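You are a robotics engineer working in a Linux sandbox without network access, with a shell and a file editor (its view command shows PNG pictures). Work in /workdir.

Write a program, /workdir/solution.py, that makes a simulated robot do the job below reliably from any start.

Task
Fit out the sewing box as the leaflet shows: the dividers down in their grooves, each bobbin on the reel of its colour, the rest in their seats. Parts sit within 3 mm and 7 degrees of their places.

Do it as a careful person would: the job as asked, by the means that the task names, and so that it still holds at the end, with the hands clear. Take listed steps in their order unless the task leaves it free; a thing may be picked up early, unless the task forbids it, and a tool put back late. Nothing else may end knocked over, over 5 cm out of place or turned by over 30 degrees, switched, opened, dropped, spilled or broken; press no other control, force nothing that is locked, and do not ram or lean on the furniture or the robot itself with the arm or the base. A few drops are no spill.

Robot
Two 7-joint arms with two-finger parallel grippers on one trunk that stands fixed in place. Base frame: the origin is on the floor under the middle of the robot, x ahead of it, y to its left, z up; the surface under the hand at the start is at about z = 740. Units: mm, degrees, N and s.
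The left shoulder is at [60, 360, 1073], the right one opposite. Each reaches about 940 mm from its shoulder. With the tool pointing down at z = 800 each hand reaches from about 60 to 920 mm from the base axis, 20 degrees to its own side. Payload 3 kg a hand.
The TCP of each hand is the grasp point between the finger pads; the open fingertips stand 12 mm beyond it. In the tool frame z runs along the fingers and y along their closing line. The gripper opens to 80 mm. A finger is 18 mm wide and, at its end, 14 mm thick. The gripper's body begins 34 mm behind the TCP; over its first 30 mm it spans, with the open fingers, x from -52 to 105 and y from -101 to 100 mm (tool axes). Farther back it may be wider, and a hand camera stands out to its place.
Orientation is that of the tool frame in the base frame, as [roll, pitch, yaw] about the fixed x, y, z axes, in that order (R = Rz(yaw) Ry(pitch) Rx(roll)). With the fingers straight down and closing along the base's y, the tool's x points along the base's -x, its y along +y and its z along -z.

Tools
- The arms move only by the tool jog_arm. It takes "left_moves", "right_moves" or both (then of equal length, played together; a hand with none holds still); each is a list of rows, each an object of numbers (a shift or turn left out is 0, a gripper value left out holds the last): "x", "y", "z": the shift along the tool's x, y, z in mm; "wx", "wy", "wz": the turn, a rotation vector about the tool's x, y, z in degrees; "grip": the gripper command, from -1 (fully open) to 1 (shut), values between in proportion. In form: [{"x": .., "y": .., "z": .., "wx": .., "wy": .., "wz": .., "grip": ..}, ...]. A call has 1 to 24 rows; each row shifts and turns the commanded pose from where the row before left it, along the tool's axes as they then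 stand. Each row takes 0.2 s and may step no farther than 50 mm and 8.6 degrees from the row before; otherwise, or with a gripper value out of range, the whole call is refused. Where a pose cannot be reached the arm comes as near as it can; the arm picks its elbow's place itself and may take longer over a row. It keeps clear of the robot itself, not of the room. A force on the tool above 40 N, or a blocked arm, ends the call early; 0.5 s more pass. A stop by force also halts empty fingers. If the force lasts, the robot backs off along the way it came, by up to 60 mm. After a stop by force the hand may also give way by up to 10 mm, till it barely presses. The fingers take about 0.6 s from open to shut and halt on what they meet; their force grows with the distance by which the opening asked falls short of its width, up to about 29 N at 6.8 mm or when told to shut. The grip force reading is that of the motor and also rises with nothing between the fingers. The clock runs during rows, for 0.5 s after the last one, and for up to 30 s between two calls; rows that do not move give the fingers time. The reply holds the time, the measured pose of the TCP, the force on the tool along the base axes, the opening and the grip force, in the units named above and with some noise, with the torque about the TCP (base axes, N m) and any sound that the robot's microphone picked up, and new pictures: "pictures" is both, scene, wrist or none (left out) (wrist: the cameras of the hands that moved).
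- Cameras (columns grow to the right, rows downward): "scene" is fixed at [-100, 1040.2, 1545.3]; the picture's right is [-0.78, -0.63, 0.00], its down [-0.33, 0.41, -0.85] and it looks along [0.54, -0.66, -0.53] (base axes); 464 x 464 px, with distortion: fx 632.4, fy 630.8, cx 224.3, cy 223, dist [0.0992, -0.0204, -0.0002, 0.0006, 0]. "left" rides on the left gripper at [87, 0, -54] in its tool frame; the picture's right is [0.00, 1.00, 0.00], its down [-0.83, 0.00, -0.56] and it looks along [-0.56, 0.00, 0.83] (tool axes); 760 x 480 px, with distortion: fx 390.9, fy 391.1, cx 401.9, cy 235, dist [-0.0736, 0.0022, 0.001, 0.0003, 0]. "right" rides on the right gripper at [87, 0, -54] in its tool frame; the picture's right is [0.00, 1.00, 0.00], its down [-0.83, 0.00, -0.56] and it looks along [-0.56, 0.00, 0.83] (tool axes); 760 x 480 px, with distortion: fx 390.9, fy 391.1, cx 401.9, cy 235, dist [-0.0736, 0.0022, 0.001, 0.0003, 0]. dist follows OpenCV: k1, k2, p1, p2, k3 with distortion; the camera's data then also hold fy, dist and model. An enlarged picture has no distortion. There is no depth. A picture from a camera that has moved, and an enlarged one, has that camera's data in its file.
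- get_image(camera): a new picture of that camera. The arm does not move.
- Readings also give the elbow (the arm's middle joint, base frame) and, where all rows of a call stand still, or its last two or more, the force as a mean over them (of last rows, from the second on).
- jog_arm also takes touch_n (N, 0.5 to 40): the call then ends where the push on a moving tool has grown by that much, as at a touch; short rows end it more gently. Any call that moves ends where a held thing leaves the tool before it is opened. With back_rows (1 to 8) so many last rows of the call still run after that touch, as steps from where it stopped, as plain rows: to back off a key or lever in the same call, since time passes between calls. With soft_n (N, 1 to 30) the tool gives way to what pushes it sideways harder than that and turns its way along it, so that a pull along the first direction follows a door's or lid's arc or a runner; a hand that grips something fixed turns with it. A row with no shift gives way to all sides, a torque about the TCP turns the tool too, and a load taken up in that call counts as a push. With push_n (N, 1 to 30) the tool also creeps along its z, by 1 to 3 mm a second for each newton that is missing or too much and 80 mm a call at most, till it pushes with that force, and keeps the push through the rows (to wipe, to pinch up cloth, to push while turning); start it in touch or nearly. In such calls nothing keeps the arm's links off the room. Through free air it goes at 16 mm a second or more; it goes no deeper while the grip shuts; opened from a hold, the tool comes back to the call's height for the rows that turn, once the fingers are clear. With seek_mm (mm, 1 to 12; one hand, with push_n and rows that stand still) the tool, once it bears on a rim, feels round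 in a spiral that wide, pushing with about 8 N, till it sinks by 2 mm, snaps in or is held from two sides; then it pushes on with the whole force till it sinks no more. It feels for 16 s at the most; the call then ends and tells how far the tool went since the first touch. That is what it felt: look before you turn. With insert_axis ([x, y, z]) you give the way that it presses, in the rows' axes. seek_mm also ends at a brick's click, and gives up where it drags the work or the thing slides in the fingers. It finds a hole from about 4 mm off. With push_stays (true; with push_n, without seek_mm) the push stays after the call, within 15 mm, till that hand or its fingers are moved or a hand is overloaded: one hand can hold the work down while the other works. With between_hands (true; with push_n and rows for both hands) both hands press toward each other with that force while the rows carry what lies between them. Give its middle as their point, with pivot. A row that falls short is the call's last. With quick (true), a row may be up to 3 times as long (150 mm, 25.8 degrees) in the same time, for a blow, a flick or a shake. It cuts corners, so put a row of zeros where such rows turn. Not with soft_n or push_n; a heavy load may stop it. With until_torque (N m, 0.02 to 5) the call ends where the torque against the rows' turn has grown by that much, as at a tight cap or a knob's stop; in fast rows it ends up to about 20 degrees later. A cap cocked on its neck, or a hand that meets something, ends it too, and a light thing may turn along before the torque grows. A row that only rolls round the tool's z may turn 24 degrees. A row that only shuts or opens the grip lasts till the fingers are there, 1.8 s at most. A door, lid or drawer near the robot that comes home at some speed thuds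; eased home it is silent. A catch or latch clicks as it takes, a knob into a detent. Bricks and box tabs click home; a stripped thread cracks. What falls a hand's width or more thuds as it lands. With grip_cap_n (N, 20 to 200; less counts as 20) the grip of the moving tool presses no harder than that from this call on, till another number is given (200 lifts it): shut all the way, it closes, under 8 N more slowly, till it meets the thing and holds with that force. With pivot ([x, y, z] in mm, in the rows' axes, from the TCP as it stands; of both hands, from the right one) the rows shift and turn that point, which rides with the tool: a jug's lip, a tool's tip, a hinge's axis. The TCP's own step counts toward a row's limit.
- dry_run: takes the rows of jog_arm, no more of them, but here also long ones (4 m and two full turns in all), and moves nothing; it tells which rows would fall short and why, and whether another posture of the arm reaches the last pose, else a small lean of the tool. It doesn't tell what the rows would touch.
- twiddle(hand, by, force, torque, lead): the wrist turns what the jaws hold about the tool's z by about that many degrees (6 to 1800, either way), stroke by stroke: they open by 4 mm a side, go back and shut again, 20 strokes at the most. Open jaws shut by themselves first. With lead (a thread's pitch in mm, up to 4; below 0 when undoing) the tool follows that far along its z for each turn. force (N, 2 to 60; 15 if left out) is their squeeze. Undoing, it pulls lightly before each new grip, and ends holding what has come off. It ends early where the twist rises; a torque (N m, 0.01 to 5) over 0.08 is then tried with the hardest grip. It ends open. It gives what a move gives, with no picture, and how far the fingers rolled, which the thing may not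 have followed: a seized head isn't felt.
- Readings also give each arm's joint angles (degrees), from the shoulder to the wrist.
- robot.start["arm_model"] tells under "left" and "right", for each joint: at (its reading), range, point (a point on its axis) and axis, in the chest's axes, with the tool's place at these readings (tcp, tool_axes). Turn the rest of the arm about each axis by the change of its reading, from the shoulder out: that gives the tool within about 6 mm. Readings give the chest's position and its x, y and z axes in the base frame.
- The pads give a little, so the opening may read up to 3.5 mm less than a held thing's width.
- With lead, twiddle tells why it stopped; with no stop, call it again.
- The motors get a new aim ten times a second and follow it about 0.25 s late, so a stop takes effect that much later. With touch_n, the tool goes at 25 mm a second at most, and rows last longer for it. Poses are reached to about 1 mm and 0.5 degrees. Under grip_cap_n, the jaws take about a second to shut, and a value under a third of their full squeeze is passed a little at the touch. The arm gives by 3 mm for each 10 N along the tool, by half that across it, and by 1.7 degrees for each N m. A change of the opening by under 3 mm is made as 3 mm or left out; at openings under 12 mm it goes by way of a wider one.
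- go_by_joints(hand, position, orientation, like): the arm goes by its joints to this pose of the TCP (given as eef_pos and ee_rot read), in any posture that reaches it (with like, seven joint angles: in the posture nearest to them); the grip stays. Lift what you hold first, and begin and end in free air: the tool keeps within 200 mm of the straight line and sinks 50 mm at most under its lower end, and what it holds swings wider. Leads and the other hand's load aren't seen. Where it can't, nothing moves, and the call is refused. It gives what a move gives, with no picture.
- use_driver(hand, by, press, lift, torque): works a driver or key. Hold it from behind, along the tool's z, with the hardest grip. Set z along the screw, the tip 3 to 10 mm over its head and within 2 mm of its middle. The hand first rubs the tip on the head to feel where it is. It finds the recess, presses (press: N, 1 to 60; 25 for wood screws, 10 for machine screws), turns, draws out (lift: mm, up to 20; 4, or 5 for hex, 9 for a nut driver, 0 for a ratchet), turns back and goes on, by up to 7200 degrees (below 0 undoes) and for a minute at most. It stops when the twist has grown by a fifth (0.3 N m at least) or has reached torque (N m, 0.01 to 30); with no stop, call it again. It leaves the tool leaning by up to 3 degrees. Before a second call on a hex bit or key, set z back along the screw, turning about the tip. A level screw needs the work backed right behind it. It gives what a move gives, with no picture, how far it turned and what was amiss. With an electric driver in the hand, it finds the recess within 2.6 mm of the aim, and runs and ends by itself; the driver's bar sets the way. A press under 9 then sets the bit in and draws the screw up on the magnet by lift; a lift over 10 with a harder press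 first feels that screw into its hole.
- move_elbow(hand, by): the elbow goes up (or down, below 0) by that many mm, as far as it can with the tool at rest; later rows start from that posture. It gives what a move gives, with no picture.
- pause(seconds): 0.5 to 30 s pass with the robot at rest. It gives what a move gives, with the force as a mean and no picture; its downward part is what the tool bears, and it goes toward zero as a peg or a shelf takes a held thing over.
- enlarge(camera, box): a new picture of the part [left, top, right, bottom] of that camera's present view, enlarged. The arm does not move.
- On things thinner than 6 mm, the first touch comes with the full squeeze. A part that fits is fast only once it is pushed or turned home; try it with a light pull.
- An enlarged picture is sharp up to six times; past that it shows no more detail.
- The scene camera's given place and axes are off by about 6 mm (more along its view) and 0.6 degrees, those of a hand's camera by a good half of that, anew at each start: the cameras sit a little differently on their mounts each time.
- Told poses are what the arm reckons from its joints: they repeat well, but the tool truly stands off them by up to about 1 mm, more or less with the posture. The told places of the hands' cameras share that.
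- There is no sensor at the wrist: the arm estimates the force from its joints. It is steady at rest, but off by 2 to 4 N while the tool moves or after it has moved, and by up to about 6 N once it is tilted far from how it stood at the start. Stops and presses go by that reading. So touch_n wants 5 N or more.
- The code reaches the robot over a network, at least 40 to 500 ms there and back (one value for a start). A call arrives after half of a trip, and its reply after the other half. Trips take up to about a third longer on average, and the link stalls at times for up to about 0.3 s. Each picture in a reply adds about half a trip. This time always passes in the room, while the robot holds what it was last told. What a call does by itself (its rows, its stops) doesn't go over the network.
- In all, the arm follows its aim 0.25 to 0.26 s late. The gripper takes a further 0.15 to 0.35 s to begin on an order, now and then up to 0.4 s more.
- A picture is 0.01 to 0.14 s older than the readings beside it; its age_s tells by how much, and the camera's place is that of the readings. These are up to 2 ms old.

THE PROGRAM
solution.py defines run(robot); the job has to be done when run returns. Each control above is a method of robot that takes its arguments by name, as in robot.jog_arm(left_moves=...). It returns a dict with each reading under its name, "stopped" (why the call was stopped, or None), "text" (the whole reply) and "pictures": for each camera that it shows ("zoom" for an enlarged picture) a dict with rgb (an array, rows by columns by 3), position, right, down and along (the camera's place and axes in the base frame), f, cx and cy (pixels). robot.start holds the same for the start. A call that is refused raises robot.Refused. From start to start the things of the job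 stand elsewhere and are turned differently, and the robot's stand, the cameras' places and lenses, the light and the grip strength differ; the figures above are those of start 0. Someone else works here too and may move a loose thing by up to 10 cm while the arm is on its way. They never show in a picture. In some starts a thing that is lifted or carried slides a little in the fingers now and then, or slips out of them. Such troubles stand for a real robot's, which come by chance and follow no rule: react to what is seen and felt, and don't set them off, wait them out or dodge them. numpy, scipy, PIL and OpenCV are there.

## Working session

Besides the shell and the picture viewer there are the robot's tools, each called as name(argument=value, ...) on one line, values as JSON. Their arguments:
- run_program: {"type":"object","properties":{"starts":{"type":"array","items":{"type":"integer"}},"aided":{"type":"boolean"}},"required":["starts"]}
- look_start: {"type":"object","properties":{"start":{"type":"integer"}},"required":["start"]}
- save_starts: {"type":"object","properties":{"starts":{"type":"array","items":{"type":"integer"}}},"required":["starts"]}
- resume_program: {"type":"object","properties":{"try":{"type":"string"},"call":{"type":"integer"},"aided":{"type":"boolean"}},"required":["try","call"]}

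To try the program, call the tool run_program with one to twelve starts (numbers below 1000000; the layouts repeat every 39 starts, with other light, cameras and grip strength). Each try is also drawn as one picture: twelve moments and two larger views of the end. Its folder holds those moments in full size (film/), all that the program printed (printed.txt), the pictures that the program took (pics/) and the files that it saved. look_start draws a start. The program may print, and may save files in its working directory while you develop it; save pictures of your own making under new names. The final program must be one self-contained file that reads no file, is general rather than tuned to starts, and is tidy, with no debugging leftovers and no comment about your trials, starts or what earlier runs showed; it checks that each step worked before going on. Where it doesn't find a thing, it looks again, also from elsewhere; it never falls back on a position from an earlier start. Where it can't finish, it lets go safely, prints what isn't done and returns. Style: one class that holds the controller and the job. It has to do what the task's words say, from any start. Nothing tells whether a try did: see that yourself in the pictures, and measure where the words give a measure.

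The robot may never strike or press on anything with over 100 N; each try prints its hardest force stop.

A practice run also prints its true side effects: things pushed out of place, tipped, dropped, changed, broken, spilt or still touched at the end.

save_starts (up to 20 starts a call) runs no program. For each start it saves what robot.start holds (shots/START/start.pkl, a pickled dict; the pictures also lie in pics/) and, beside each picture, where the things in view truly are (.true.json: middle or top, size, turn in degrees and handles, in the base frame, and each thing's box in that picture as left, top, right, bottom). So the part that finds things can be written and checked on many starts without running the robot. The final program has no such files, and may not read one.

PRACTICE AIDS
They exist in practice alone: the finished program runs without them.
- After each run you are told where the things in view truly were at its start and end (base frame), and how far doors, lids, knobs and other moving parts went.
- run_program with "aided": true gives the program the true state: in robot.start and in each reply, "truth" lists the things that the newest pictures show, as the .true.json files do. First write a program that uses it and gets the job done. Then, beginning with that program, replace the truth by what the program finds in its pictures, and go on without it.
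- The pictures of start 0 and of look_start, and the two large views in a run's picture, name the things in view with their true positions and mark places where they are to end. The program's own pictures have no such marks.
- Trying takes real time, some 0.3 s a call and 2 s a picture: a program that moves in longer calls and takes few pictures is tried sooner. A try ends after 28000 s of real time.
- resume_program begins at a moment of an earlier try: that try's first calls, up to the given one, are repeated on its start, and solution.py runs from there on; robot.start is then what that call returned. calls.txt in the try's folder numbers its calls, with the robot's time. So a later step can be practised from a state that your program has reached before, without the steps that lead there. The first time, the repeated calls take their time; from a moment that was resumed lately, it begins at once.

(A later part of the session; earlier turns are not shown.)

```bash
cd /workdir; wc -l src/*.py; cat src/b_see.py
```

```text
  199 src/a_head.py
  598 src/b_see.py
  471 src/c_move.py
  515 src/d_job.py
 1783 total
    # ---------------------------------------------------------------- pictures

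    @staticmethod
    def make_palette():
        """The nearest colour's label for each point of a grid over the log colour ratios."""
        grid = np.moveaxis(np.mgrid[-128:128, -128:128], 0, -1) / 64
        gaps = []
        for start, end in np.array(list(COLOURS.values())):
            share = np.clip((grid - start) @ (end - start) / np.sum((end - start) ** 2), 0, 1)
            gaps.append(np.linalg.norm(grid - start - share[..., None] * (end - start), axis=-1))
        return np.argmin(gaps, axis=0).astype(np.uint8)

    @staticmethod
    def camera_frame(picture):
        left, _, right = np.linalg.svd(np.array([picture[k] for k in ("right", "down", "along")]).T)
        out = np.eye(4)
        out[:3, :3], out[:3, 3] = left @ right, picture["position"]
        return out

    def make_view(self, hand, picture):
        """A hand camera's picture with the tool's frame and a colour label for each pixel."""
        tool = self.camera_frame(picture) @ np.linalg.inv(self.told_mount[hand])
        tool[:3, 3] = self.read[hand + "_eef_pos"]
        rgb = picture["rgb"].astype(np.float32)
        view = SimpleNamespace(hand=hand, tool=tool, opening=self.read[hand + "_width"],
                               image=cv2.GaussianBlur(rgb, (0, 0), 0.6),
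                               focal=np.array([picture["f"], picture.get("fy", picture["f"])]),
                               centre=np.array([picture["cx"], picture["cy"]]),
                               dist=np.array(picture.get("dist", np.zeros(5)), float), cover=np.zeros((1, 1)))
        logs = np.log(cv2.GaussianBlur(rgb, (0, 0), 1.0) + 4)
        ratios = logs[..., ::2] - logs[..., 1:2]
        spots = np.array(list(product(range(300, 850, 10), range(-380, 550, 10), [TABLE])))
        pixels = self.project(view, spots[self.visible(view, spots)])
        seen = self.sample(ratios, pixels)
        known = self.table_colour[hand] if hand in self.table_colour else np.median(seen, axis=0)
        bare = np.linalg.norm(seen - known, axis=1) < 0.09
        self.table_colour[hand] = np.median(seen[bare], axis=0) if bare.sum() > 300 else known
        tint = ratios - self.table_colour[hand]
        cell = np.clip(np.rint(tint * 64) + 128, 0, 255).astype(int)
        view.labels = self.palette[cell[..., 0], cell[..., 1]]
        if bare.any():
            shaded = logs[..., 1] < np.median(self.sample(logs[..., 1], pixels[bare]))
            faint = (view.labels == LABEL["blue"]) & (np.linalg.norm(tint, axis=-1) < 0.15)
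            view.labels[shaded & faint] = LABEL["table"]
        return view

    def camera(self, view):
        return view.tool @ self.mount[view.hand]

    def project(self, view, points):
        camera = self.camera(view)
        local = (points - camera[:3, 3]) @ camera[:3, :3]
        x, y = np.moveaxis(local[..., :2] / np.maximum(local[..., 2:], 1), -1, 0)
        k1, k2, p1, p2, k3 = view.dist
        r2 = np.minimum(x * x + y * y, 3)
        gain = 1 + r2 * (k1 + r2 * (k2 + r2 * k3))
        bent = (x * gain + 2 * p1 * x * y + p2 * (r2 + 2 * x * x),
                y * gain + 2 * p2 * x * y + p1 * (r2 + 2 * y * y))
        return np.stack(bent, -1) * view.focal + view.centre

    def on_level(self, view, pixel, z):
        """Where the pixel's ray meets the height z."""
        flat = cv2.undistortPoints(((pixel - view.centre) / view.focal).reshape(1, 1, 2), np.eye(3), view.dist)
        camera = self.camera(view)
        ray = camera[:3, :3] @ np.r_[flat.ravel(), 1]
        return camera[:3, 3] + ray * (z - camera[2, 3]) / min(ray[2], -1e-3)

    def visible(self, view, points):
        """Which points lie in the picture, and neither behind a finger nor under the view's cover."""
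        pixels = self.project(view, points)
        inside = np.all((pixels > 4) & (pixels < np.array(view.image.shape[1::-1]) - 5), axis=-1)
        eye = self.mount[view.hand][:3, 3]
        ray = (points - view.tool[:3, 3]) @ view.tool[:3, :3] - eye
        ahead = np.maximum(-ray[..., 0], 1e-6)
        low = eye[2] + ray[..., 2] * (eye[0] - 9) / ahead < 15
        aside = np.abs(eye[1] + ray[..., 1] * np.minimum(1, (eye[0] + 9) / ahead)) > view.opening / 2 - 0.5
        return inside & ~(low & aside) & (points[..., 2] > self.sample(view.cover, pixels) - 4)

    @staticmethod
    def index(image, pixels):
        """The rows and columns of the image that are nearest to the pixels."""
        index = np.clip(np.rint(pixels).astype(int), 0, np.array(image.shape[1::-1]) - 1)
        return index[..., 1], index[..., 0]

    def sample(self, image, pixels):
        return image[self.index(image, pixels)]

    def on_map(self, cells, points):
        """What the map's cells hold under the points."""
        return self.sample(cells.T, (points[..., :2] - MAP_LOW) / MAP_STEP)

    def labels_at(self, view, points):
        return self.sample(view.labels, self.project(view, points))

    def top_view(self, views, z, colours, fewest=1):
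        """A map of the level z: in what share of the views each cell shows one of the colours."""
        cells = self.map_cells(z)
        hits, looks = np.zeros((2, *cells.shape[:2]), np.float32)
        for view in views:
            seen = self.visible(view, cells)
            hits += seen & np.isin(self.labels_at(view, cells), [LABEL[colour] for colour in colours])
            looks += seen
        return hits / np.maximum(looks, fewest)

    @staticmethod
    def map_cells(z):
        x, y = np.meshgrid(*map(np.arange, MAP_LOW, MAP_HIGH, (MAP_STEP,) * 2), indexing="ij")
        return np.stack([x, y, np.full_like(x, z)], -1)

    def footprint(self, frame, half):
        """The map's cells within a rectangle of these half sizes about the frame."""
        return np.all(np.abs(self.carry(np.linalg.inv(frame), self.map_cells(TABLE))[..., :2]) < half, axis=-1)

    def best_match(self, layers, z):
        """The level frame whose patches score best. A layer is (map, patches); a patch is
        a weight and the half sizes of two rectangles about the origin, between which it lies."""
        span = np.arange(-66, 67) * MAP_STEP
        best = (-np.inf, None)
        for yaw in np.arange(0, 180, 1.5):
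            own = np.abs(np.stack(np.meshgrid(span, span, indexing="ij"), -1) @ self.frame(0, (yaw, 0, 0))[:2, :2])
            score = 0
            for image, patches in layers:
                kernel = 0
                for weight, outer, inner in patches:
                    patch = np.all(own < outer, -1) & ~np.all(own < inner, -1)
                    kernel = kernel + weight * patch / patch.sum()
                score = score + cv2.filter2D(image, -1, kernel, borderType=cv2.BORDER_CONSTANT)
            cell = np.unravel_index(np.argmax(score), score.shape)
            if score[cell] > best[0]:
                best = (score[cell], self.frame(np.r_[MAP_LOW + np.array(cell) * MAP_STEP, z], (yaw, 0, 0)))
        return best

    # ---------------------------------------------------------------- fitting edges

    @staticmethod
    def line(start, end, contrast, spacing=7):
        """Edge points as rows of place, direction and the change of colour across the edge."""
        start, end = np.array(start, float), np.array(end, float)
        length = np.linalg.norm(end - start)
        share = np.linspace(0, 1, max(int(length / spacing), 5) + 2)[1:-1, None]
        rest = np.tile(np.r_[(end - start) / length, contrast], (len(share), 1))
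        return np.c_[start + share * (end - start), rest]

    def edge_normals(self, view, points, directions):
        """The pixels of edge points, with the picture's directions along and across the edge."""
        pixels = self.project(view, points)
        along = self.project(view, points + 0.05 * directions) - pixels
        along /= np.linalg.norm(along, axis=1, keepdims=True) + 1e-12
        return pixels, along, np.c_[-along[:, 1], along[:, 0]]

    def match_edges(self, view, frame, edges, reach):
        """Look for each edge within so many pixels; an edge without a given change of colour
        takes the one between both ends of its search. Returns points, pixels, normals, hits."""
        edges = edges[self.visible(view, self.carry(frame, edges[:, :3]))]
        if not len(edges):
            return edges[:, :3], edges[:, :2], edges[:, :2], np.zeros(0, bool)
        pixels, along, normals = self.edge_normals(view, self.carry(frame, edges[:, :3]),
                                                   edges[:, 3:6] @ frame[:3, :3].T)
        offsets = np.arange(-reach - 1, reach + 1.1, 0.5)
        colours = 0
        for aside in (-1.5, 0, 1.5):
            spots = (pixels + aside * along)[:, None] + normals[:, None] * offsets[:, None]
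            colours += cv2.remap(view.image, spots.astype(np.float32), None, cv2.INTER_LINEAR,
                                 borderMode=cv2.BORDER_REPLICATE) / 3
        change = colours[:, -1] - colours[:, 0]
        change -= 0.6 * change.mean(axis=1, keepdims=True)
        change /= np.linalg.norm(change, axis=1, keepdims=True) + 1e-6
        contrast = np.where(edges[:, 6:].any(axis=1, keepdims=True), edges[:, 6:], change)
        slope = np.einsum("ijk,ik->ij", colours[:, 2:] - colours[:, :-2], contrast)
        peak = np.argmax(slope[:, 1:-1], axis=1) + 1
        before, top, after = (slope[np.arange(len(peak)), peak + k] for k in (-1, 0, 1))
        shift = offsets[peak + 1] + 0.25 * (before - after) / np.minimum(before - 2 * top + after, -1e-6)
        hits = (top >= np.maximum(before, after)) & (top > 2)
        return edges[:, :3], pixels + normals * np.where(hits, shift, 0)[:, None], normals, hits

    def align(self, views, edges_of, frame, spread, reaches, axes=np.eye(3), calibrate=False):
        """Move the frame, by about the spread along and about the axes, until its edges lie on
        those in the views. With calibrate, the camera's mount moves too and the finger pads
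        count as edges. Returns the frame and the share of its edges that were met."""
        hand = views[0].hand
        mount = self.mount[hand]
        spread = np.r_[spread, calibrate * np.array([6, 6, 6, 1, 1, 1])].astype(float)
        free = np.flatnonzero(spread)
        step = np.zeros(12)

        def apply(step):
            self.mount[hand] = self.nudged(mount, step[6:])
            return self.nudged(frame, step[:6], axes)

        def misses(step):
            moved, out = apply(step), []
            for view, pads, points, pixels, normals, _ in matches:
                expected = self.project(view, self.carry(view.tool if pads else moved, points))
                out.append(np.sum((expected - pixels) * normals, axis=1))
            return np.concatenate(out)

        for reach in reaches:
            moved = apply(step)
            matches = []
            for view in views:
                eye = self.carry(np.linalg.inv(moved), self.camera(view)[:3, 3])
                matches.append((view, False, *self.match_edges(view, moved, edges_of(view, moved, eye), reach)))
                if calibrate:
                    wide = SimpleNamespace(**{**vars(view), "opening": np.inf})
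                    matches.append((view, True, *self.match_edges(wide, view.tool, self.pad_edges(view), reach)))
            hits = np.concatenate([match[-1] for match in matches])
            for _ in range(3):
                miss = misses(step)
                slopes = np.stack([misses(step + 1e-3 * np.eye(12)[k]) - miss for k in free], 1) * 1e3
                weighted = slopes.T * hits / (1 + (4 * miss / reach) ** 2) / max(1, reach / 3)
                step[free] -= np.linalg.solve(weighted @ slopes + np.diag(spread[free] ** -2),
                                              weighted @ miss + step[free] / spread[free] ** 2)
        met = hits & (np.abs(misses(step)) < 1)
        return apply(step), met.sum() / max(len(met), 20)

    def pad_edges(self, view):
        """The outlines of both finger pads, in the tool frame."""
        lines = []
        for side, ends in product((1, -1), PAD_EDGES):
            ends = (np.array(ends) + [0, view.opening / 2, 0]) * [1, side, 1]
            lines.append(self.line(*ends[::-side], (0.33, 0.33, 0.33)))
        return np.vstack(lines)

    def find_pads(self, views):
        """Shift the camera's mount to where the outlines of the dark finger pads show best."""
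        shifts = np.array(list(product(range(-15, 16), repeat=3)))
        score = 0
        for view in views:
            edges, logs = self.pad_edges(view), np.log(view.image.mean(axis=2) + 4)
            _, _, normals = self.edge_normals(view, self.carry(view.tool, edges[:, :3]),
                                              edges[:, 3:6] @ view.tool[:3, :3].T)
            pixels = self.project(view, self.carry(view.tool, edges[:, :3] - shifts[:, None]))
            rise = self.sample(logs, pixels + 3 * normals) - self.sample(logs, pixels - 3 * normals)
            score += np.minimum(rise, 0.6).sum(axis=1)
        hand = views[0].hand
        self.mount[hand] = self.nudged(self.mount[hand], np.r_[shifts[np.argmax(score)], 0, 0, 0])

    def box_edges(self, view, frame, eye):
        """The box's outline, the edge of its floor and what shows of its pins and holders, as seen
        from the eye. A wall that is seen at a glancing angle mirrors the table."""
        lines = []
        for axis, sign in product((0, 1), (1, -1)):
            out = sign * np.eye(3)[axis]
            along = np.cross(UP, out) * BOX_OUTER[1 - axis]
            outer, inner, eye_out = BOX_OUTER[axis], BOX_INNER[axis], eye @ out

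            def rounded(centre, z, side):
                ray = np.array([centre - eye_out, z - eye[2]])
                ray *= side * BOX_ROUNDING / np.linalg.norm(ray)
                return out * (centre - ray[1]) + UP * (z + ray[0])

            rim = BOX_TOP - BOX_ROUNDING
            wall_shows, floor_shows = eye_out > outer + 0.15 * eye[2], eye_out < inner
            middle = rounded(outer - BOX_ROUNDING, BOX_UNDERSIDE + BOX_ROUNDING if wall_shows else rim, 1)
            lines.append(self.line(middle - along, middle + along, (-1, 0, 0.7)))
            middle = out * inner + UP * BOX_FLOOR if floor_shows else rounded(inner + BOX_ROUNDING, rim, -1)
            contrast = np.multiply((0.4, -1, 0), floor_shows)
            lines.append(self.line(middle - 0.87 * along, middle + 0.87 * along, contrast))
        done = {part.name for part in self.parts if part.done}
        for colour, x in PIN_X.items():
            side = np.cross(UP, eye - (x, PIN_Y, 0))
            if np.linalg.norm(side) > 40 and colour + " bobbin" not in done:
                side *= PIN_RADIUS / np.linalg.norm(side)
                low, high = np.array([(x, PIN_Y, 53 if colour + " reel" in done else 16), (x, PIN_Y, 63)])
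                contrast = np.multiply((-0.8, 0, 1), colour + " reel" not in done)
< truncated lines 271-368 >
...ft and turn the frame by ever smaller steps as long as the likeness grows."""
        best = self.likeness(part, frame, views)
        moves = [sign * row for row in np.diag(steps) if row.any() for sign in (1, -1)]
        for size in (1, 0.5, 0.25):
            for _ in range(8):
                trials = [self.nudged(frame, size * move, axes, part.middle) for move in moves]
                scores = [self.likeness(part, trial, views) for trial in trials]
                if max(scores) <= best:
                    break
                best, frame = max(scores), trials[np.argmax(scores)]
        return best, frame

    def guesses(self, part, view, stances):
        """Frames in the given stances that would put the part on a blob of its colour."""
        mask = cv2.morphologyEx((view.labels == part.colour).astype(np.uint8), cv2.MORPH_OPEN, np.ones((3, 3)))
        _, _, stats, centres = cv2.connectedComponentsWithStats(mask)
        own = part.labels == part.colour
        for centre, stance in product(centres[1:][stats[1:, cv2.CC_STAT_AREA] > 25], stances):
            frame = stance.copy()
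            middle = self.carry(frame, part.points[own].mean(axis=0))
            for _ in range(2):
                frame[:2, 3] += (self.on_level(view, centre, middle[2]) - middle)[:2]
                area = self.facing(part, view, frame) * own + 1e-9
                middle = self.carry(frame, area @ part.points / area.sum())
            if abs(frame[1, 3]) < 520 and self.on_map(self.table, middle) and self.over_ground(part, frame) > -1:
                yield frame

    def best_guesses(self, part, scored, views, steps):
        """Improve the best few of the scored frames; returns them with their likeness, best first."""
        chosen = []
        for score, frame in sorted(scored, key=lambda item: -item[0]):
            if score > 0.15 and len(chosen) < 6 and all(np.abs(frame - other).max() > 0.9 and (
                    np.linalg.norm(frame - other) > 10 or frame[:3, 2] @ other[:3, 2] < 0.5) for other in chosen):
                chosen.append(frame)
        return sorted((self.climb(part, frame, views, steps) for frame in chosen), key=lambda item: -item[0])

    def refine(self, part, frame, views, steps):
        """Fit the frame by colours, then by edges. Returns how well both agree, up to 2, and the frame."""
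        frame = self.climb(part, frame, views, steps)[1]
        frame, met = self.align(views, self.part_edges(part), frame, steps, (4, 3, 2))
        return met + self.likeness(part, frame, views), frame

    def cleared_for(self, part, views):
        """The views made ready to seek the part. Their cover is the height at which the box's walls
        and the other parts hide things; bigger parts of the same colour count as hiding all. In the
        box, what looks like the table is faded blue, and the floor is much duller than steel."""
        others = [other for other in self.parts if other.frame is not None and other is not part]
        grid = np.mgrid[-BOX_OUTER[0]:BOX_OUTER[0]:2, -BOX_OUTER[1]:BOX_OUTER[1]:2, BOX_TOP:BOX_FLOOR:-4]
        grid = grid.reshape(3, -1).T + (1, 1, 0)
        walls = self.carry(self.box, grid[np.any(np.abs(grid[:, :2]) > BOX_INNER, axis=1)])
        solids = np.vstack([self.carry(other.frame, other.points) for other in others] + [walls])
        mouth, outside = (self.carry(self.box, list(product((x, -x), (y, -y), heights)))
                          for (x, y), heights in ((BOX_INNER, [BOX_TOP]), (BOX_OUTER, (0, BOX_TOP))))
        views = [SimpleNamespace(**{**vars(view), "labels": view.labels.copy()}) for view in views]
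        for view in views:
            view.cover = np.zeros(view.labels.shape, np.float32)
            np.maximum.at(view.cover, self.index(view.cover, self.project(view, solids)), solids[:, 2])
            view.cover = cv2.dilate(view.cover, np.ones((5, 5)))
            view.labels[self.covered(view, mouth) & (view.labels == LABEL["table"])] = LABEL["blue"]
            for other in others:
                if other.middle[2] > part.middle[2] and part.colour in other.labels:
                    alike = self.covered(view, self.carry(other.frame, other.hull))
                    view.labels[alike], view.cover[alike] = LABEL["table"], np.inf
            if part.steel:
                floor = self.covered(view, outside) & (view.labels == LABEL["pale"])
                sheen = cv2.GaussianBlur(np.log(view.image + 4) @ (-0.75, 0, 1), (0, 0), 1)
                around, weight = (cv2.blur(image * floor, (81, 81)) for image in (sheen, 1.0))
                view.labels[floor & (sheen * weight < around + 0.1 * weight)] = LABEL["table"]
        return views

    def covered(self, view, points):
        """The pixels that the convex hull of the points covers, with a margin."""
        mask = np.zeros_like(view.labels)
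        pixels = np.rint(np.clip(self.project(view, points), -999, 1999)).astype(np.int32)
        cv2.fillConvexPoly(mask, cv2.convexHull(pixels), 1)
        return cv2.dilate(mask, np.ones((5, 5))) > 0

    def find_round(self, part, views):
        """The agreement and frame of a round part that stands on the table."""
        scored = [(self.likeness(part, frame, [view]), frame) for view in views
                  for frame in self.guesses(part, view, [self.frame((0, 0, TABLE))])]
        fits = [self.refine(part, frame, views, (2, 2, 0, 0, 0, 0))
                for _, frame in self.best_guesses(part, scored, views, (4, 4, 0, 0, 0, 0))[:2]]
        return max(fits, key=lambda item: item[0], default=(0, None))

    def over_ground(self, part, frame):
        """How high the part's lowest point is over the table, or over the box's floor."""
        return self.carry(frame, part.hull)[:, 2].min() - TABLE - BOX_FLOOR * self.in_box(part, frame)

    def doubt(self, part, frame, things):
        """How unlikely a round part is at the frame. Something has to bear it, most likely the
        ground, and none of the points on other things can lie within it."""
        height = self.over_ground(part, frame)
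        x, y, z = (self.carry(np.linalg.inv(frame), things) - part.middle).T
        gap = np.maximum(np.hypot(x, y) - part.width / 2, np.abs(z) - part.middle[2]).min()
        return 2 if height < -4 or min(height, gap) > 5 else 0.1 * (abs(height) > 1) + 0.3 * (gap < -2)

    def find_fallen_round(self, part, views):
        """The agreement and frame of a round part that may lie anyhow and on anything. It more
        likely rests on an end or on its side than leans."""
        stances = []
        on_side = [(yaw, 90, 0) for yaw in range(0, 360, 45)]
        for angles, level in product([(0, 0, 0), (0, 180, 0), *on_side], (0, BOX_FLOOR, 30, 50)):
            stances.append(self.frame(0, angles))
            stances[-1][2, 3] = TABLE + level - self.carry(stances[-1], part.hull)[:, 2].min()
        scored = [(self.likeness(part, frame, views), frame) for view in views
                  for frame in self.guesses(part, view, stances)]
        fits = []
        for _, frame in self.best_guesses(part, scored, views, (3, 3, 3, 12, 12, 12))[:3]:
            agreement, frame = self.refine(part, frame, views, (2, 2, 2, 8, 8, 8))
            if 8 < self.tilt(frame) % 90 < 82:
                fits.append((agreement - 0.15, frame))
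            for pitch in (0, 90, 180)[:3 - part.either_way]:
                level = self.frame(self.carry(frame, part.middle), (self.heading(frame[:, 2]), pitch, 0))
                turn = 12 * (pitch == 90)
                fits.append(self.refine(part, level @ self.frame(-part.middle), views, (2, 2, 2, 0, 0, turn)))
                if abs(height := self.over_ground(part, fits[-1][1])) < 10:
                    grounded = self.frame(-height * UP) @ fits[-1][1]
                    fits.append(self.refine(part, grounded, views, (2, 2, 0, 0, 0, turn)))
        things = self.obstacles(part)
        things = things[self.on_map(self.inland(), things)]
        return max(((agreement - self.doubt(part, frame, things), frame) for agreement, frame in fits),
                   key=lambda item: item[0], default=(0, None))

    def find_dividers(self, parts, views):
        """Find dividers that stand on edge by the streaks of their top edges. So thin a streak
        blends with the table and may look pale."""
        top = TABLE + RACK_SLOT + DIVIDER_HEIGHT
        streaks = (self.top_view(views, top - 3, ["wood"]) + 0.6 * self.top_view(views, top - 3, ["pale"])) ** 2
        streaks *= self.inland() & ~self.footprint(self.box, np.add(BOX_OUTER, 10))
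        for part in parts:
            half = part.length / 2
            patches = ((1, (half, 2), (0, 0)), (-0.6, (half, 16), (999, 7)),
                       (-0.4, (half + 25, 2), (half + 5, 999)))
            score, frame = self.best_match([(streaks, patches)], top - DIVIDER_HEIGHT)
            part.frame = frame if score > 0.45 else None
            streaks[self.footprint(frame, (half + 10, 10))] = 0

    def find_fallen_divider(self, part, views):
        """The likeness and frame of a divider that may lie anyhow. It is sought where all views
        agree on wood; its notches tell its top from its foot."""
        levels = TABLE + np.arange(2, 82, 5)
        solid = np.array([self.top_view(views, z, ["wood"], 2.5) for z in levels]) ** 3
        for other in self.parts:
            if not other.round and other is not part and other.frame is not None:
                taken = self.footprint(other.frame, (other.length / 2 + 6, 8))
                solid[levels < other.frame[2, 3] + DIVIDER_HEIGHT + 12] *= ~taken
        half = part.length / 2
        patches = ((0.7, (half, 2), (0, 0)), (0.3, (half, 12), (0, 0)), (-0.3, (half + 25, 4), (half + 5, 999)))
        _, level = self.best_match([(solid.max(axis=0) * self.inland(), patches)], 0)
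        line = np.linspace(-half, half, 40)[:, None] * [1, 0, 0]

        def filled(frame):
            points = self.carry(frame, line)
            cells = np.c_[(points[:, 2] - levels[0]) / 5, (points[:, :2] - MAP_LOW) / MAP_STEP]
            cells = np.rint(cells).astype(int)
            return np.sum(solid[tuple(np.clip(cells, 0, np.array(solid.shape) - 1).T)] * (cells[:, 0] >= 0))

        axis = max((level @ self.frame(UP * z, (0, pitch, 0)) for z, pitch in product(levels, range(-30, 31, 2))),
                   key=filled)
        starts = [axis @ self.frame(0, (0, 0, roll)) for roll in (0, 45, 90, 135)]
        starts.append(level @ self.frame(UP * levels[0], (0, 0, 90)))
        fits, edges_of = [], self.part_edges(part)
        for frame in starts:
            frame = frame @ self.frame(-part.middle)
            for reaches in ((12, 8, 5), (4, 3, 2)):
                frame = self.climb(part, frame, views, (6, 4, 4, 16, 2, 2), frame[:3, :3])[1]
                frame = self.align(views, edges_of, frame, (3, 2, 2, 4, 1, 1), reaches, frame[:3, :3])[0]
            fits.append((self.likeness(part, frame, views), frame))
        score, frame = max(fits, key=lambda item: item[0])
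        places, heights = ((GROOVE_X, -GROOVE_X), range(16, 25)) if part.long else ((0,), range(2, 11))
        notches = [(x, 0, z) for x, z in product(places, heights)]

        def blocked(frame):
            points = self.carry(frame, notches)
            return sum(np.sum(self.labels_at(view, points) == LABEL["wood"]) for view in views)

        flipped = self.turned(part, frame, (180, 0, 0))
        return score, min((frame, flipped), key=lambda frame: blocked(frame) - 3 * frame[2, 2])

    def find_box(self, views):
        """Find the box by its dark rim round a pale floor; its rings tell which way it faces."""
        rim = self.top_view(views, TABLE + BOX_TOP - 5, ["walnut"])
        floor = self.top_view(views, TABLE + BOX_FLOOR, ["pale"])
        layers = [(rim, [(1, (142, 87), (129, 74))]), (floor, [(1, (120, 65), (0, 0))])]
        score, frame = self.best_match(layers, TABLE)
        if score < 0.7:
            return None
        frame, _ = self.align(views, self.box_edges, frame, (20, 20, 0, 0, 0, 5), (10, 6, 4))
        rings = np.vstack([self.ring(x, y, radius - 1.5 + more, top - 1) for x, y, radius, top in HOLDERS.values()
                           if radius > 20 for more in (-3, 0, 3)])

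        def brass(frame):
            points = self.carry(frame, rings)
            seen = np.concatenate([self.labels_at(view, points)[self.visible(view, points)] for view in views])
            return np.sum(np.isin(seen, (LABEL["wood"], LABEL["yellow"])))

        return max((frame, frame @ self.frame(0, (180, 0, 0))), key=brass)

    def map_table(self, views):
        """Note where the table is, and how much bare room it has at each spot."""
        bare = (self.top_view(views, TABLE, ["table"]) > 0.3) | self.footprint(self.box, np.add(BOX_OUTER, 15))
        bare = cv2.morphologyEx(bare.astype(np.uint8), cv2.MORPH_OPEN, np.ones((5, 5)))
        _, pieces, stats, _ = cv2.connectedComponentsWithStats(bare)
        bare = (pieces == 1 + np.argmax(stats[1:, cv2.CC_STAT_AREA])).astype(np.uint8)
        self.table = cv2.morphologyEx(np.pad(bare, 61), cv2.MORPH_CLOSE, np.ones((61, 61)))[61:-61, 61:-61] > 0
        self.room = MAP_STEP * cv2.distanceTransform(np.pad(bare, 1), cv2.DIST_L2, 5)[1:-1, 1:-1]
        self.map_surroundings()

    def inland(self):
        """The map of the table without its wooden edge."""
        return cv2.erode(self.table.astype(np.uint8), np.ones((13, 13)), borderValue=0) > 0

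    def map_surroundings(self):
        """Outline all that lies beside and behind the table as an obstacle that rises steeply.
        What stands at the back, such as the leaflet, has sheer sides and a wall behind it."""
        x = self.map_cells(TABLE)[..., 0]
        depth = MAP_STEP * cv2.distanceTransform((~self.table).astype(np.uint8), cv2.DIST_L2, 5)
        front = np.maximum.accumulate(x * self.table, axis=0)
        depth = np.maximum(depth, cv2.dilate((x - front) * (front > 650), np.ones((1, 5))))
        depth[x > front.max()] = np.inf
        depth[(front == 0) & self.table.any(axis=0)] = 0
        outlines = []
        for level in range(0, 300, 15):
            solid = (STEEPNESS * depth > level).astype(np.uint8)
            cells = np.vstack(cv2.findContours(solid, cv2.RETR_LIST, cv2.CHAIN_APPROX_NONE)[0])[::4, 0, ::-1]
            outlines.append(np.c_[MAP_LOW + MAP_STEP * cells, np.full(len(cells), TABLE + level)])
        self.clutter = np.vstack(outlines)

    def map_rack(self, views):
        """Note the dark wood round the dividers as a low obstacle."""
        near = [self.footprint(part.frame, (60, 22)) for part in self.parts
                if not part.round and part.frame is not None]
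        rack = (self.top_view(views, TABLE + RACK_TOP, ["walnut"]) > 0.4) & np.any(near, axis=0)
        self.clutter = np.vstack([self.clutter, self.map_cells(TABLE + RACK_TOP)[::2, ::2][rack[::2, ::2]]])
```

View /workdir/pics/a.png

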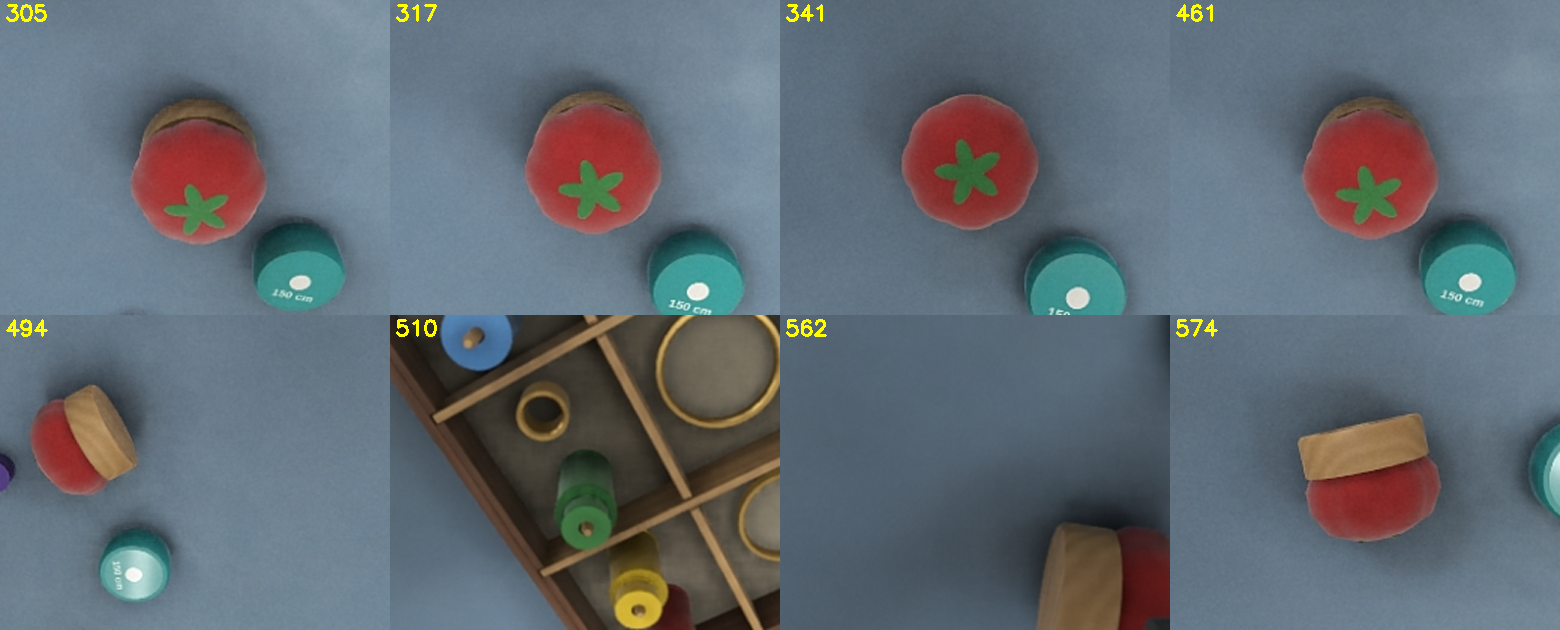

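```bash
cd /workdir; cat src/d_job.py
```

```text
    # ---------------------------------------------------------------- looking around

    def overview(self, shift=0):
        """Views from both hands that cover the table."""
        spots = {"left": ((490, 150, 20), (530, 450, 20), (780, 450, 30), (780, 150, 30)),
                 "right": ((520, -280, 20), (490, -40, 20), (780, -40, 30), (780, -280, 30))}
        views = []
        for hand in spots:
            for x, y, slant in spots[hand]:
                target = np.array([x - shift, y + shift, TABLE])
                views.append(self.look(hand, self.view_pose(hand, target, 420, 0, 34 - slant), opening=80))
        return views

    def look_round(self, spot, distance, hand=None, slant=25):
        """Views of the spot from three sides, by the nearer hand if none is given."""
        hand = hand or min(SHOULDER, key=lambda hand: np.linalg.norm(SHOULDER[hand] - spot))
        turns = (70, 0, -70) if hand == "left" else (-70, 0, 70)
        return [self.look_at(hand, np.r_[spot[:2], TABLE + 10], distance, slant, turn) for turn in turns]

    def survey(self):
        """Find the box, learn from it how the cameras sit, and then find all parts."""
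        for shift in (0, 50, -50):
            views = self.overview(shift)
            self.box = self.find_box(views)
            if self.box is not None:
                break
        else:
            raise RuntimeError("the box was not found")
        self.map_table(views)
        for hand, turns in (("right", (-50, 50, 0)), ("left", (0, 85, -90))):
            close = [self.look_at(hand, self.box[:3, 3], 310, 30, turn) for turn in turns]
            self.find_pads(close)
            self.box, _ = self.align(close, self.box_edges, self.box, (10, 10, 0.3, 0, 0, 3), (12, 8, 5, 3, 2),
                                     calibrate=True)
        self.map_table(views)
        self.find_parts(views)
        if any(part.frame is None for part in self.parts):
            self.find_parts(views + self.overview(-30))
        for part in self.parts:
            part.known = part.frame is not None
        self.map_rack(views)

    def find_parts(self, views):
        """Find all parts as they stand on the table, the big ones first."""
        self.find_dividers([part for part in self.parts if not part.round], views)
        for part in sorted(self.parts, key=lambda part: -part.middle[2]):
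            if part.round:
                agreement, frame = self.find_round(part, self.cleared_for(part, views))
                part.frame = frame if agreement > 0.9 else None

    def search(self, part, views):
        """The part's frame in whatever stance the views show it, or None. What looks alike
        either way up counts as upright."""
        if not part.round:
            likeness, frame = self.find_fallen_divider(part, views)
            return frame if likeness > 0.45 else None
        views = self.cleared_for(part, views)
        agreement, frame = self.find_round(part, views)
        if agreement < 1.55:
            fallen = self.find_fallen_round(part, views)
            if fallen[0] > agreement + 0.1:
                agreement, frame = fallen
        if agreement < 0.9:
            return None
        bias = 1 if part.either_way else 0.008
        return max((frame, self.turned(part, frame, (180, 0, 0))),
                   key=lambda frame: self.likeness(part, frame, views) + bias * frame[2, 2])

    def close_in(self, part, spot, slant):
        """Look round the spot, and then from near by round where the part shows, until it is
        found where it was expected. Returns its frame, or None."""
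        for look in range(4):
            distance = 340 if look == 0 else 250 if part.round else 300
            frame = self.search(part, self.look_round(spot, distance, slant=slant if look else 25))
            if frame is None:
                break
            expected, spot = spot, self.carry(frame, part.middle)
            if look and np.linalg.norm((spot - expected)[:2]) < 70:
                return frame
        return None

    def find_again(self, part, attempt):
        """Seek the part at its last place and, failing that, all over the box and the table; the
        views change from one attempt to the next. Returns whether it turns out to sit in its place."""
        self.find_box_again("left")
        last, seat, slant = part.frame, self.box @ part.seat, (25, 12, 35)[attempt % 3]
        frame = None if last is None else self.close_in(part, self.carry(last, part.middle), slant)
        if frame is None:
            views = self.look_round(self.box[:3, 3], 290, slant=12) + self.overview(20 * (attempt % 3))
            frame = self.search(part, views)
            frame = None if frame is None else self.close_in(part, self.carry(frame, part.middle), slant)
        if frame is None or np.linalg.norm((frame - seat)[:3, 3]) < 8:
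            if self.sits(part, self.look_round(seat[:3, 3], 290)):
                return True
        if frame is None:
            raise RuntimeError("it was not found")
        part.frame = frame
        return False

    def pinpoint(self, part, view):
        """The part's frame from a close view."""
        frame, edges_of = part.frame, self.part_edges(part)
        if part.round:
            views = self.cleared_for(part, [view])
            likeness, frame = self.climb(part, frame, views, (3, 3, 0, 0, 0, 0))
            frame, met = self.align(views, edges_of, frame, (2, 2, 0, 0, 0, 0), (4, 2))
            if likeness > 0.45 and met > (0.6 if part.either_way else 0.4):
                return frame
        else:
            axes = self.frame(0, (self.heading(frame[:, 0]), 0, 0))[:3, :3]
            for aside, turn in product((0, 7, -7), (0, 4, -4)):
                start = self.nudged(frame, np.r_[0, aside, 0, 0, 0, turn], axes)
                fitted, met = self.align([view], edges_of, start, (5, 3, 0, 0, 0, 2), (12, 8, 4, 2), axes)
                if met > 0.65:
                    return fitted
        raise RuntimeError("it is not where it was")

    def check_box(self, views, frame=None):
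        """Measure the box's place anew, starting from the frame or from where it was."""
        spread = (1, 1, 0, 0, 0, 0.3) if frame is None else (3, 3, 0, 0, 0, 1)
        frame, met = self.align(views, self.box_edges, self.box if frame is None else frame, spread, (8, 4, 2))
        if met > 0.25:
            self.box = frame
            for part in self.parts:
                if part.done:
                    part.frame = self.box @ part.seat
        return met > 0.25

    def find_box_again(self, hand):
        """Look round the box and find it afresh, for it may have been pushed."""
        views = self.look_round(self.box[:3, 3], 360, hand)
        frame = self.find_box(views)
        if frame is not None and frame[:3, 0] @ self.box[:3, 0] < 0:
            frame = frame @ self.frame(0, (180, 0, 0))
        if not self.check_box(views, frame):
            raise RuntimeError("the box is not where it was")

    def check_held(self, view):
        """Measure how the held part lies in the tool."""
        part, frame = self.held.part, view.tool @ self.held.grasp
        if part.round:
            fitted, met = self.align([view], self.part_edges(part), frame, (1, 0.5, 0.5, 0.3, 0.5, 0), (6, 4, 2),
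                                     view.tool[:3, :3])
            frame = fitted if met > 0.4 else frame
        else:
            frame = self.slide_to_marks(part, view, frame)
        self.held.grasp = np.linalg.inv(view.tool) @ frame

    def sits(self, part, views):
        """Whether the views show the part's outline and colours in its place."""
        seat, views = self.box @ part.seat, self.cleared_for(part, views) if part.steel else views
        frame, met = self.align(views, self.part_edges(part), seat, (1, 1, 0, 0, 0, 0), (4, 2))
        return met + self.likeness(part, frame, views) > 0.7 and np.linalg.norm(frame - seat) < 2.5

    def in_box(self, part, frame):
        return np.all(np.abs(self.carry(np.linalg.inv(self.box) @ frame, part.middle)[:2]) < BOX_OUTER)

    def on_top(self, part):
        """The seated parts that rest on this one."""
        return [other for other in self.parts if other.done and other.seat[2, 3] > part.seat[2, 3]
                and np.allclose(other.seat[:2, 3], part.seat[:2, 3])]

    def inspect(self):
        """Look the box over once more; what isn't seen in its place gets a closer look. A bobbin
        in its place shows that the reel under it is in place, too."""
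        views = self.look_round(self.box[:3, 3], 340, "left")
        self.check_box(views)
        for part in self.parts[::-1]:
            if part.done and not self.on_top(part) and not self.sits(part, views):
                part.done = self.sits(part, self.look_round(part.frame[:3, 3], 290, "left"))

    # ---------------------------------------------------------------- handling

    def pick(self, part, planner):
        """Take the part after a close look, in the way that the planner gives. As something may
        hide it from there, every third try goes by where it has just been found again."""
        for _ in range(3):
            plan = planner(part)
            if plan is None:
                raise RuntimeError("no hand can get at it")
            hand, pose, grasp = plan
            opening = self.opening_for(part, grasp)
            if part.tries % 3 == 0 and not self.held:
                break
            if part.round:
                view = self.look(hand, self.raised(pose, max(60, part.hold + 15)), opening=opening)
            else:
                back = np.r_[self.carry(self.tool(pose), (part.length / 2 - 60, 0, -120)), pose[3:]]
                view = self.look(hand, self.drawn_in(hand, back), opening=60)
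            before, part.frame = part.frame, self.pinpoint(part, view)
            if np.linalg.norm(part.frame - before) < 4:
                break
        self.take(part, hand, self.pose_for(part, grasp, part.frame, pose[3]), opening)

    def take(self, part, hand, pose, opening, short=3):
        """Come down to the pose, shut the fingers on the part and lift it. If the other hand
        holds the part, that hand lets go and draws back. The way down may end so much short."""
        above = self.raised(pose, 45)
        self.travel(hand, above, opening=opening)
        near = self.raised(pose, 5)
        if not self.jog(hand, self.between(above, near, 5) + self.between(near, pose, 1.3) + [pose], touch_n=8):
            self.feel(hand, pose, 1.3, 12)
        if self.measured(hand)[2] > pose[2] + short:
            raise RuntimeError("the fingers met something on the way down")
        width = self.grip(hand, 0)
        grasp = self.squared(part, np.linalg.inv(self.tool(self.measured(hand))) @ part.frame, width)
        if self.read["stopped"] or width < 0.6 or not -7 < width - np.ptp(self.carry(grasp, part.hull)[:, 1]) < 2:
            raise RuntimeError("the fingers did not get hold of it")
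        giver, part.tries = self.held, 0
        self.held = SimpleNamespace(part=part, hand=hand, grasp=grasp, width=width, upright=False)
        if giver:
            self.grip(giver.hand, giver.width + 16)
            start = self.aim[giver.hand]
            self.go(giver.hand, np.r_[self.carry(self.tool(start), -120 * UP), start[3:]])
        self.go(hand, above)

    def squared(self, part, grasp, width):
        """The grasp after the pads have centred the part and turned it square to them. Which way
        a slanting part has turned shows in the width."""
        axis = grasp[:3, 2 if part.round or width > 12 else 1]
        nearer_height = abs(width + 2 - 2 * part.middle[2]) < abs(width + 2 - part.width)
        sidewise = part.round and abs(axis[1]) < (0.35 if nearer_height else 0.93)
        square = axis * ((1, 0, 1) if sidewise else (0, 1, 0))
        turn = Rotation.align_vectors([square], [axis])[0].as_rotvec(degrees=True)
        grasp = self.nudged(grasp, np.r_[0, 0, 0, turn], pivot=np.linalg.inv(grasp)[:3, 3])
        grasp[1, 3] -= self.carry(grasp, part.middle)[1]
        return grasp

    def release(self, frame):
        """Let go of the held part where the frame is."""
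        held, self.held = self.held, None
        held.part.frame = frame
        self.grip(held.hand, max(held.width + 7, 12))

    def set_down(self):
        """Put the held part on a bare spot of the table. The hand leans only above that spot."""
        part, hand = self.held.part, self.held.hand
        pose, frame = self.plan_rest()
        above = self.raised(pose, 110)
        self.travel(hand, self.level_pose(hand, above))
        self.go(hand, above, self.raised(pose, 25))
        self.feel(hand, self.raised(pose, max(-8, 1.5 - self.over_table(pose))), 1.5, 7)
        part.known = part.round and self.held.upright
        self.release(self.frame(np.r_[self.carry(frame, part.middle)[:2], TABLE]) if part.round else frame)
        self.go(hand, above, self.level_pose(hand, above))

    def drag(self, hand, pose, opening, shift):
        """Press lightly on a part at the pose and slide it by the shift."""
        self.travel(hand, self.raised(pose, 30), opening=opening)
        self.feel(hand, self.raised(pose, -4), 1.5, 7)
        if self.aim[hand][2] > pose[2] + 5:
            raise RuntimeError("the fingers met something on the way down")
        self.jog(hand, [self.raised(self.aim[hand], -2)], pressing=True)
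        self.feel(hand, self.aim[hand] + np.r_[shift, 0, 0, 0], 4, 15)
        self.go(hand, self.raised(self.measured(hand), 50))

    def take_out(self, part):
        """Lift a round part off its seat, after what rests on it, and stand it on the table."""
        for upper in self.on_top(part):
            self.take_out(upper)
        opening = part.width + 7
        for pitch, hand in product((0, 15, 30), SHOULDER):
            gap, pose = self.plan(hand, part, self.plain_grasp(part, pitch), part.frame, (part.width, opening), 4)
            if gap > 0:
                part.done = False
                self.take(part, hand, pose, opening)
                self.held.upright = True
                self.set_down()
                return
        raise RuntimeError(f"the {part.name} is in the way")

    def loosen(self, part):
        """Slide a part that no hand can take toward the open. Where that can't be done or hasn't
        helped, the nearest seated part has to make room for a while."""
        def distance(other):
            return np.linalg.norm((other.frame[:3, 3] - self.carry(part.frame, part.middle))[:2])

        near = [other for other in self.parts if other.done and other.round and distance(other) < 60]
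        hemmed_in = near and self.in_box(part, part.frame)
        part.tries, part.drags = 0, part.drags + 1
        if (part.drags < 3 or not hemmed_in) and (plan := self.plan_drag(part)):
            self.drag(*plan)
        elif hemmed_in:
            part.drags = 0
            self.take_out(min(near, key=distance))
        else:
            raise RuntimeError("no hand can get at it")

    def pass_over(self, part):
        """Take a flat divider with the right hand, turn it upright and give it to the left."""
        self.pick(part, lambda part: self.plan_flat(part, part.frame))
        place = (self.frame(HANDOVER) @ np.linalg.inv(self.held.grasp))[:3, 3]
        self.travel("right", np.r_[place, 0, 0, 0])
        self.go("right", np.r_[place, 0, 0, 90])
        part.frame = self.held_frame()
        self.pick(part, self.plan_passing)

    def fetch(self, part):
        """Get the part into a hand as it is to go into the box. A fallen part may first have to
        be righted, or laid where it can be taken; then no hand holds it yet."""
        middle = self.carry(part.frame, part.middle)
        flat = not part.round and middle[2] < TABLE + 5.5
        if flat:
            along = part.frame[:3, 0] * np.sign(np.cross(part.frame[:3, 0], part.frame[:3, 2])[2])
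            lying = self.frame(np.r_[middle[:2], TABLE + 2], (self.heading(along), 0, -90))
            part.frame = lying @ self.frame(-part.middle)
        part.tries += 1
        standing = self.tilt(part.frame) < 6 and part.tries < 7 if part.round else self.tilt(part.frame) < 25
        if standing and self.plan_standing(part):
            self.pick(part, self.plan_standing)
            self.held.upright = True
        elif flat and self.plan_flat(part, part.frame):
            self.pass_over(part)
            self.held.upright = True
        elif part.tries < 3 and (plan := self.plan_rescue(part)):
            self.take(part, *plan, short=6)
        else:
            self.loosen(part)

    def square_up(self):
        """Stand the held divider on the box's rim. That turns it level between the fingers and
        tells how low it hangs; if it has slid up or down, the fingers take hold anew."""
        part, hand = self.held.part, self.held.hand
        self.held.grasp[:3, :3] = np.rint(self.held.grasp[:3, :3])
        self.held.grasp[:, 3] = self.plain_grasp(part)[:, 3]
        options = []
        for side in (1, -1):
            across = side * np.abs(part.seat[:2, 1]) * np.add(BOX_OUTER, BOX_INNER) / 2
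            rim = self.box @ self.frame(np.r_[across, BOX_TOP], self.angles(part.seat))
            gap, pose = self.plan(hand, part, self.held.grasp, rim, 12, 4)
            if gap > 0:
                options.append((min(gap, 8) - np.linalg.norm((pose - self.aim[hand])[:3]) / 500, pose))
        if not options:
            return
        pose = max(options, key=lambda option: option[0])[1]
        self.travel(hand, self.raised(pose, 30))
        if not self.feel(hand, self.raised(pose, -16), 2, 12):
            raise RuntimeError("it did not come to stand on the rim")
        if abs(self.measured(hand)[2] - pose[2]) > 2:
            held, self.held = self.held, None
            self.grip(hand, 12)
            self.jog(hand, [pose, pose])
            self.held = held
            self.grip(hand, 0)
        self.held.grasp[2, 3] += self.measured(hand)[2] - pose[2]

    def line_up(self, pose, tolerance):
        """Go to the pose, and try again until the arm comes to rest near enough to it."""
        part, hand = self.held.part, self.held.hand
        lever = 0 if part.round else part.length / 2
        self.travel(hand, pose)
        for _ in range(6):
            error = self.measured(hand) - pose
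            if np.linalg.norm(error[:2]) + lever * abs(np.radians(error[3])) < tolerance:
                break
            self.go(hand, self.raised(pose, 4), pose)

    def insert(self, depth):
        """Lower the held part from above its seat. Returns how high over it the part stops."""
        part, hand = self.held.part, self.held.hand
        mouth = self.aim[hand]
        if part.round:
            entered, near, beyond = (self.raised(mouth, -by) for by in (min(9, depth - 3), depth - 3, depth + 4))
            poses = self.between(mouth, entered, 1.5) + self.between(entered, near, 5)
            poses += self.between(near, beyond, 1.5)
            if not self.jog(hand, poses, touch_n=7) and beyond[2] + 5.5 < self.aim[hand][2] < entered[2] + 1:
                self.feel(hand, beyond, 1.5, 10)
        else:
            self.work_in(hand, mouth)
            self.feel(hand, self.raised(mouth, -depth - 4), 2, 8)
        return (self.held_frame() - self.box @ part.seat)[2, 3]

    def work_in(self, hand, mouth):
        """Lower a divider with a small circling motion that sweeps a little lengthwise, so that
        each end finds its groove."""
        along, across = self.tool(mouth)[:3, :2].T
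        poses = [self.raised(mouth, -2)]
        for row, share in enumerate(np.linspace(0, 1, 43)):
            angle, size = np.radians(60 * row), min(0.5 + 2 * share, 1, 3.5 - 3 * share)
            ahead = 0.6 * size * np.cos(angle) + 1.6 * np.sin(2 * np.pi * share)
            shift = ahead * along + 1.2 * size * np.sin(angle) * across
            poses.append(self.raised(mouth, -3 - 4.5 * share) + np.r_[shift, 0, 0, 0])
        self.jog(hand, poses + [self.raised(mouth, -8)], pressing=True)

    def press_home(self, part, hand):
        """Press on a divider with the shut fingertips. Returns whether it is right down."""
        pose = self.aim[hand].copy()
        pose[2] = part.frame[2, 3] + DIVIDER_HEIGHT + FINGERTIP
        self.go(hand, self.raised(pose, 15))
        self.grip(hand, 0)
        self.feel(hand, self.raised(pose, -8), 1.5, 12)
        return self.measured(hand)[2] < pose[2] + 2

    def seat(self):
        """Bring the held part into its seat. Returns False if this hold will not do. A part that
        is well on its way in counts as in, for pulling it out again could lift the box."""
        part, hand = self.held.part, self.held.hand
        depth = part.entry - part.seat[2, 3] + 3
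        if not part.round:
            self.look_over_seat(depth + 42)
        for attempt in range(2 if part.round else 5):
            if attempt % 2:
                self.find_box_again(hand)
            if not part.round:
                self.square_up()
            yaw = self.look_over_seat(depth + (11 if part.round else 42))
            if yaw is None:
                return False
            self.line_up(self.raised(self.pose_for(part, self.held.grasp, self.box @ part.seat, yaw), depth), 0.8)
            if abs(self.insert(depth)) < 0.4 * (depth - 3):
                return True
        return False

    def look_over_seat(self, height):
        """Hold the part so high over its seat, and measure it and the box from there. Returns
        the yaw in which it can go in, or None."""
        part, hand = self.held.part, self.held.hand
        gap, pose = self.plan(hand, part, self.held.grasp, self.box @ part.seat, (part.width, part.width + 5), 4)
        if gap < 0:
            return None
        view = self.look(hand, self.raised(pose, height))
        self.check_held(view)
        if not self.check_box([view]):
            self.find_box_again(hand)
        return pose[3]

    def leave(self):
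        """Let go of the part in its seat. Returns whether it is felt and seen to sit there."""
        part, hand = self.held.part, self.held.hand
        above = self.raised(self.aim[hand], 60)
        self.release(self.box @ part.seat)
        down = part.round or self.press_home(part, hand)
        view = self.look(hand, above, opening=None if part.round else 20)
        return down and (self.sits(part, [view]) or self.sits(part, self.look_round(part.frame[:3, 3], 290, hand)))

    # ---------------------------------------------------------------- the job

    def fit(self, part):
        """Work at one part until it is seen to sit in its place. Returns whether it does. Parts
        that were taken out to get at it go back in before it."""
        earlier = self.parts[:[other.name for other in self.parts].index(part.name)]
        for attempt in range(24):
            try:
                for hand in SHOULDER:
                    self.untwist(hand)
                if not self.held:
                    if not part.known and self.find_again(part, attempt):
                        return True
                    part.known = False
                    if not self.in_box(part, part.frame) and not self.fit_all(earlier):
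                        return False
                    self.fetch(part)
                if self.held and self.held.upright and all(other.done for other in earlier) and self.seat():
                    if self.leave():
                        return True
                elif self.held:
                    self.set_down()
            except self.troubles as trouble:
                print(f"{part.name}: {trouble}")
                self.back_off()
        return False

    def fit_all(self, parts):
        """Fit in their order those of the parts that are not in yet. Returns whether all are."""
        for part in parts:
            part.done = part.done or self.fit(part)
            if not part.done:
                return False
            part.frame = self.box @ part.seat
        return True

    def back_off(self):
        """Rise from wherever a hand has been stopped; empty fingers open a little first. A round
        part may have shifted in the fingers by then, so it is to be set down and taken anew."""
        for hand in SHOULDER:
            with suppress(*self.troubles):
                if self.aim[hand][2] < TABLE + 140:
                    self.mishaps[hand].append(self.aim[hand])
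                    if not self.load(hand):
                        self.grip(hand, max(self.read[hand + "_width"] + 6, 12))
                    elif self.held.part.round:
                        self.held.upright = False
                    self.jog(hand, self.between(self.aim[hand], self.raised(self.aim[hand], 70), 20))
                if self.aim[hand][4] > 48:
                    self.jog(hand, self.between(self.aim[hand], self.level_pose(hand, self.aim[hand])))

    def let_go(self):
        """Give up a part that is still held: on a bare spot, or else lowered until it touches."""
        for _ in range(2):
            if self.held:
                with suppress(*self.troubles):
                    self.set_down()
                self.back_off()
        if self.held:
            hand = self.held.hand
            with suppress(*self.troubles):
                self.feel(hand, self.raised(self.aim[hand], TABLE + FINGERTIP - self.aim[hand][2]), 3, 7)
                self.release(self.held_frame())
            self.back_off()

    def run(self):
        try:
            self.survey()
            self.fit_all(self.parts)
            self.let_go()
            self.inspect()
        except self.troubles as trouble:
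            print(trouble)
            self.back_off()
        missing = [part.name for part in self.parts if not part.done]
        print("Not done: " + ", ".join(missing) if missing else "The box is fitted out.")


def run(robot):
    SewingBoxJob(robot).run()
```

```bash
cd /workdir; ls runs | tail -14; cat runs/064_start6019/printed.txt
```

```text
062_start36
063_start6005
064_start6007
064_start6010
064_start6013
064_start6016
064_start6019
064_start6022
064_start6025
064_start6028
064_start6031
064_start6034
064_start6037
064_start6044
second short divider: it slipped out of the fingers
red bobbin: it is not where it was
green bobbin: it slipped out of the fingers
green bobbin: no hand can get at it
green bobbin: no hand can get at it
green bobbin: no hand can get at it
green bobbin: no hand can get at it
green bobbin: no hand can get at it
green bobbin: no hand can get at it
green bobbin: no hand can get at it
green bobbin: no hand can get at it
green bobbin: no hand can get at it
pincushion: it is not where it was
The box is fitted out.
```

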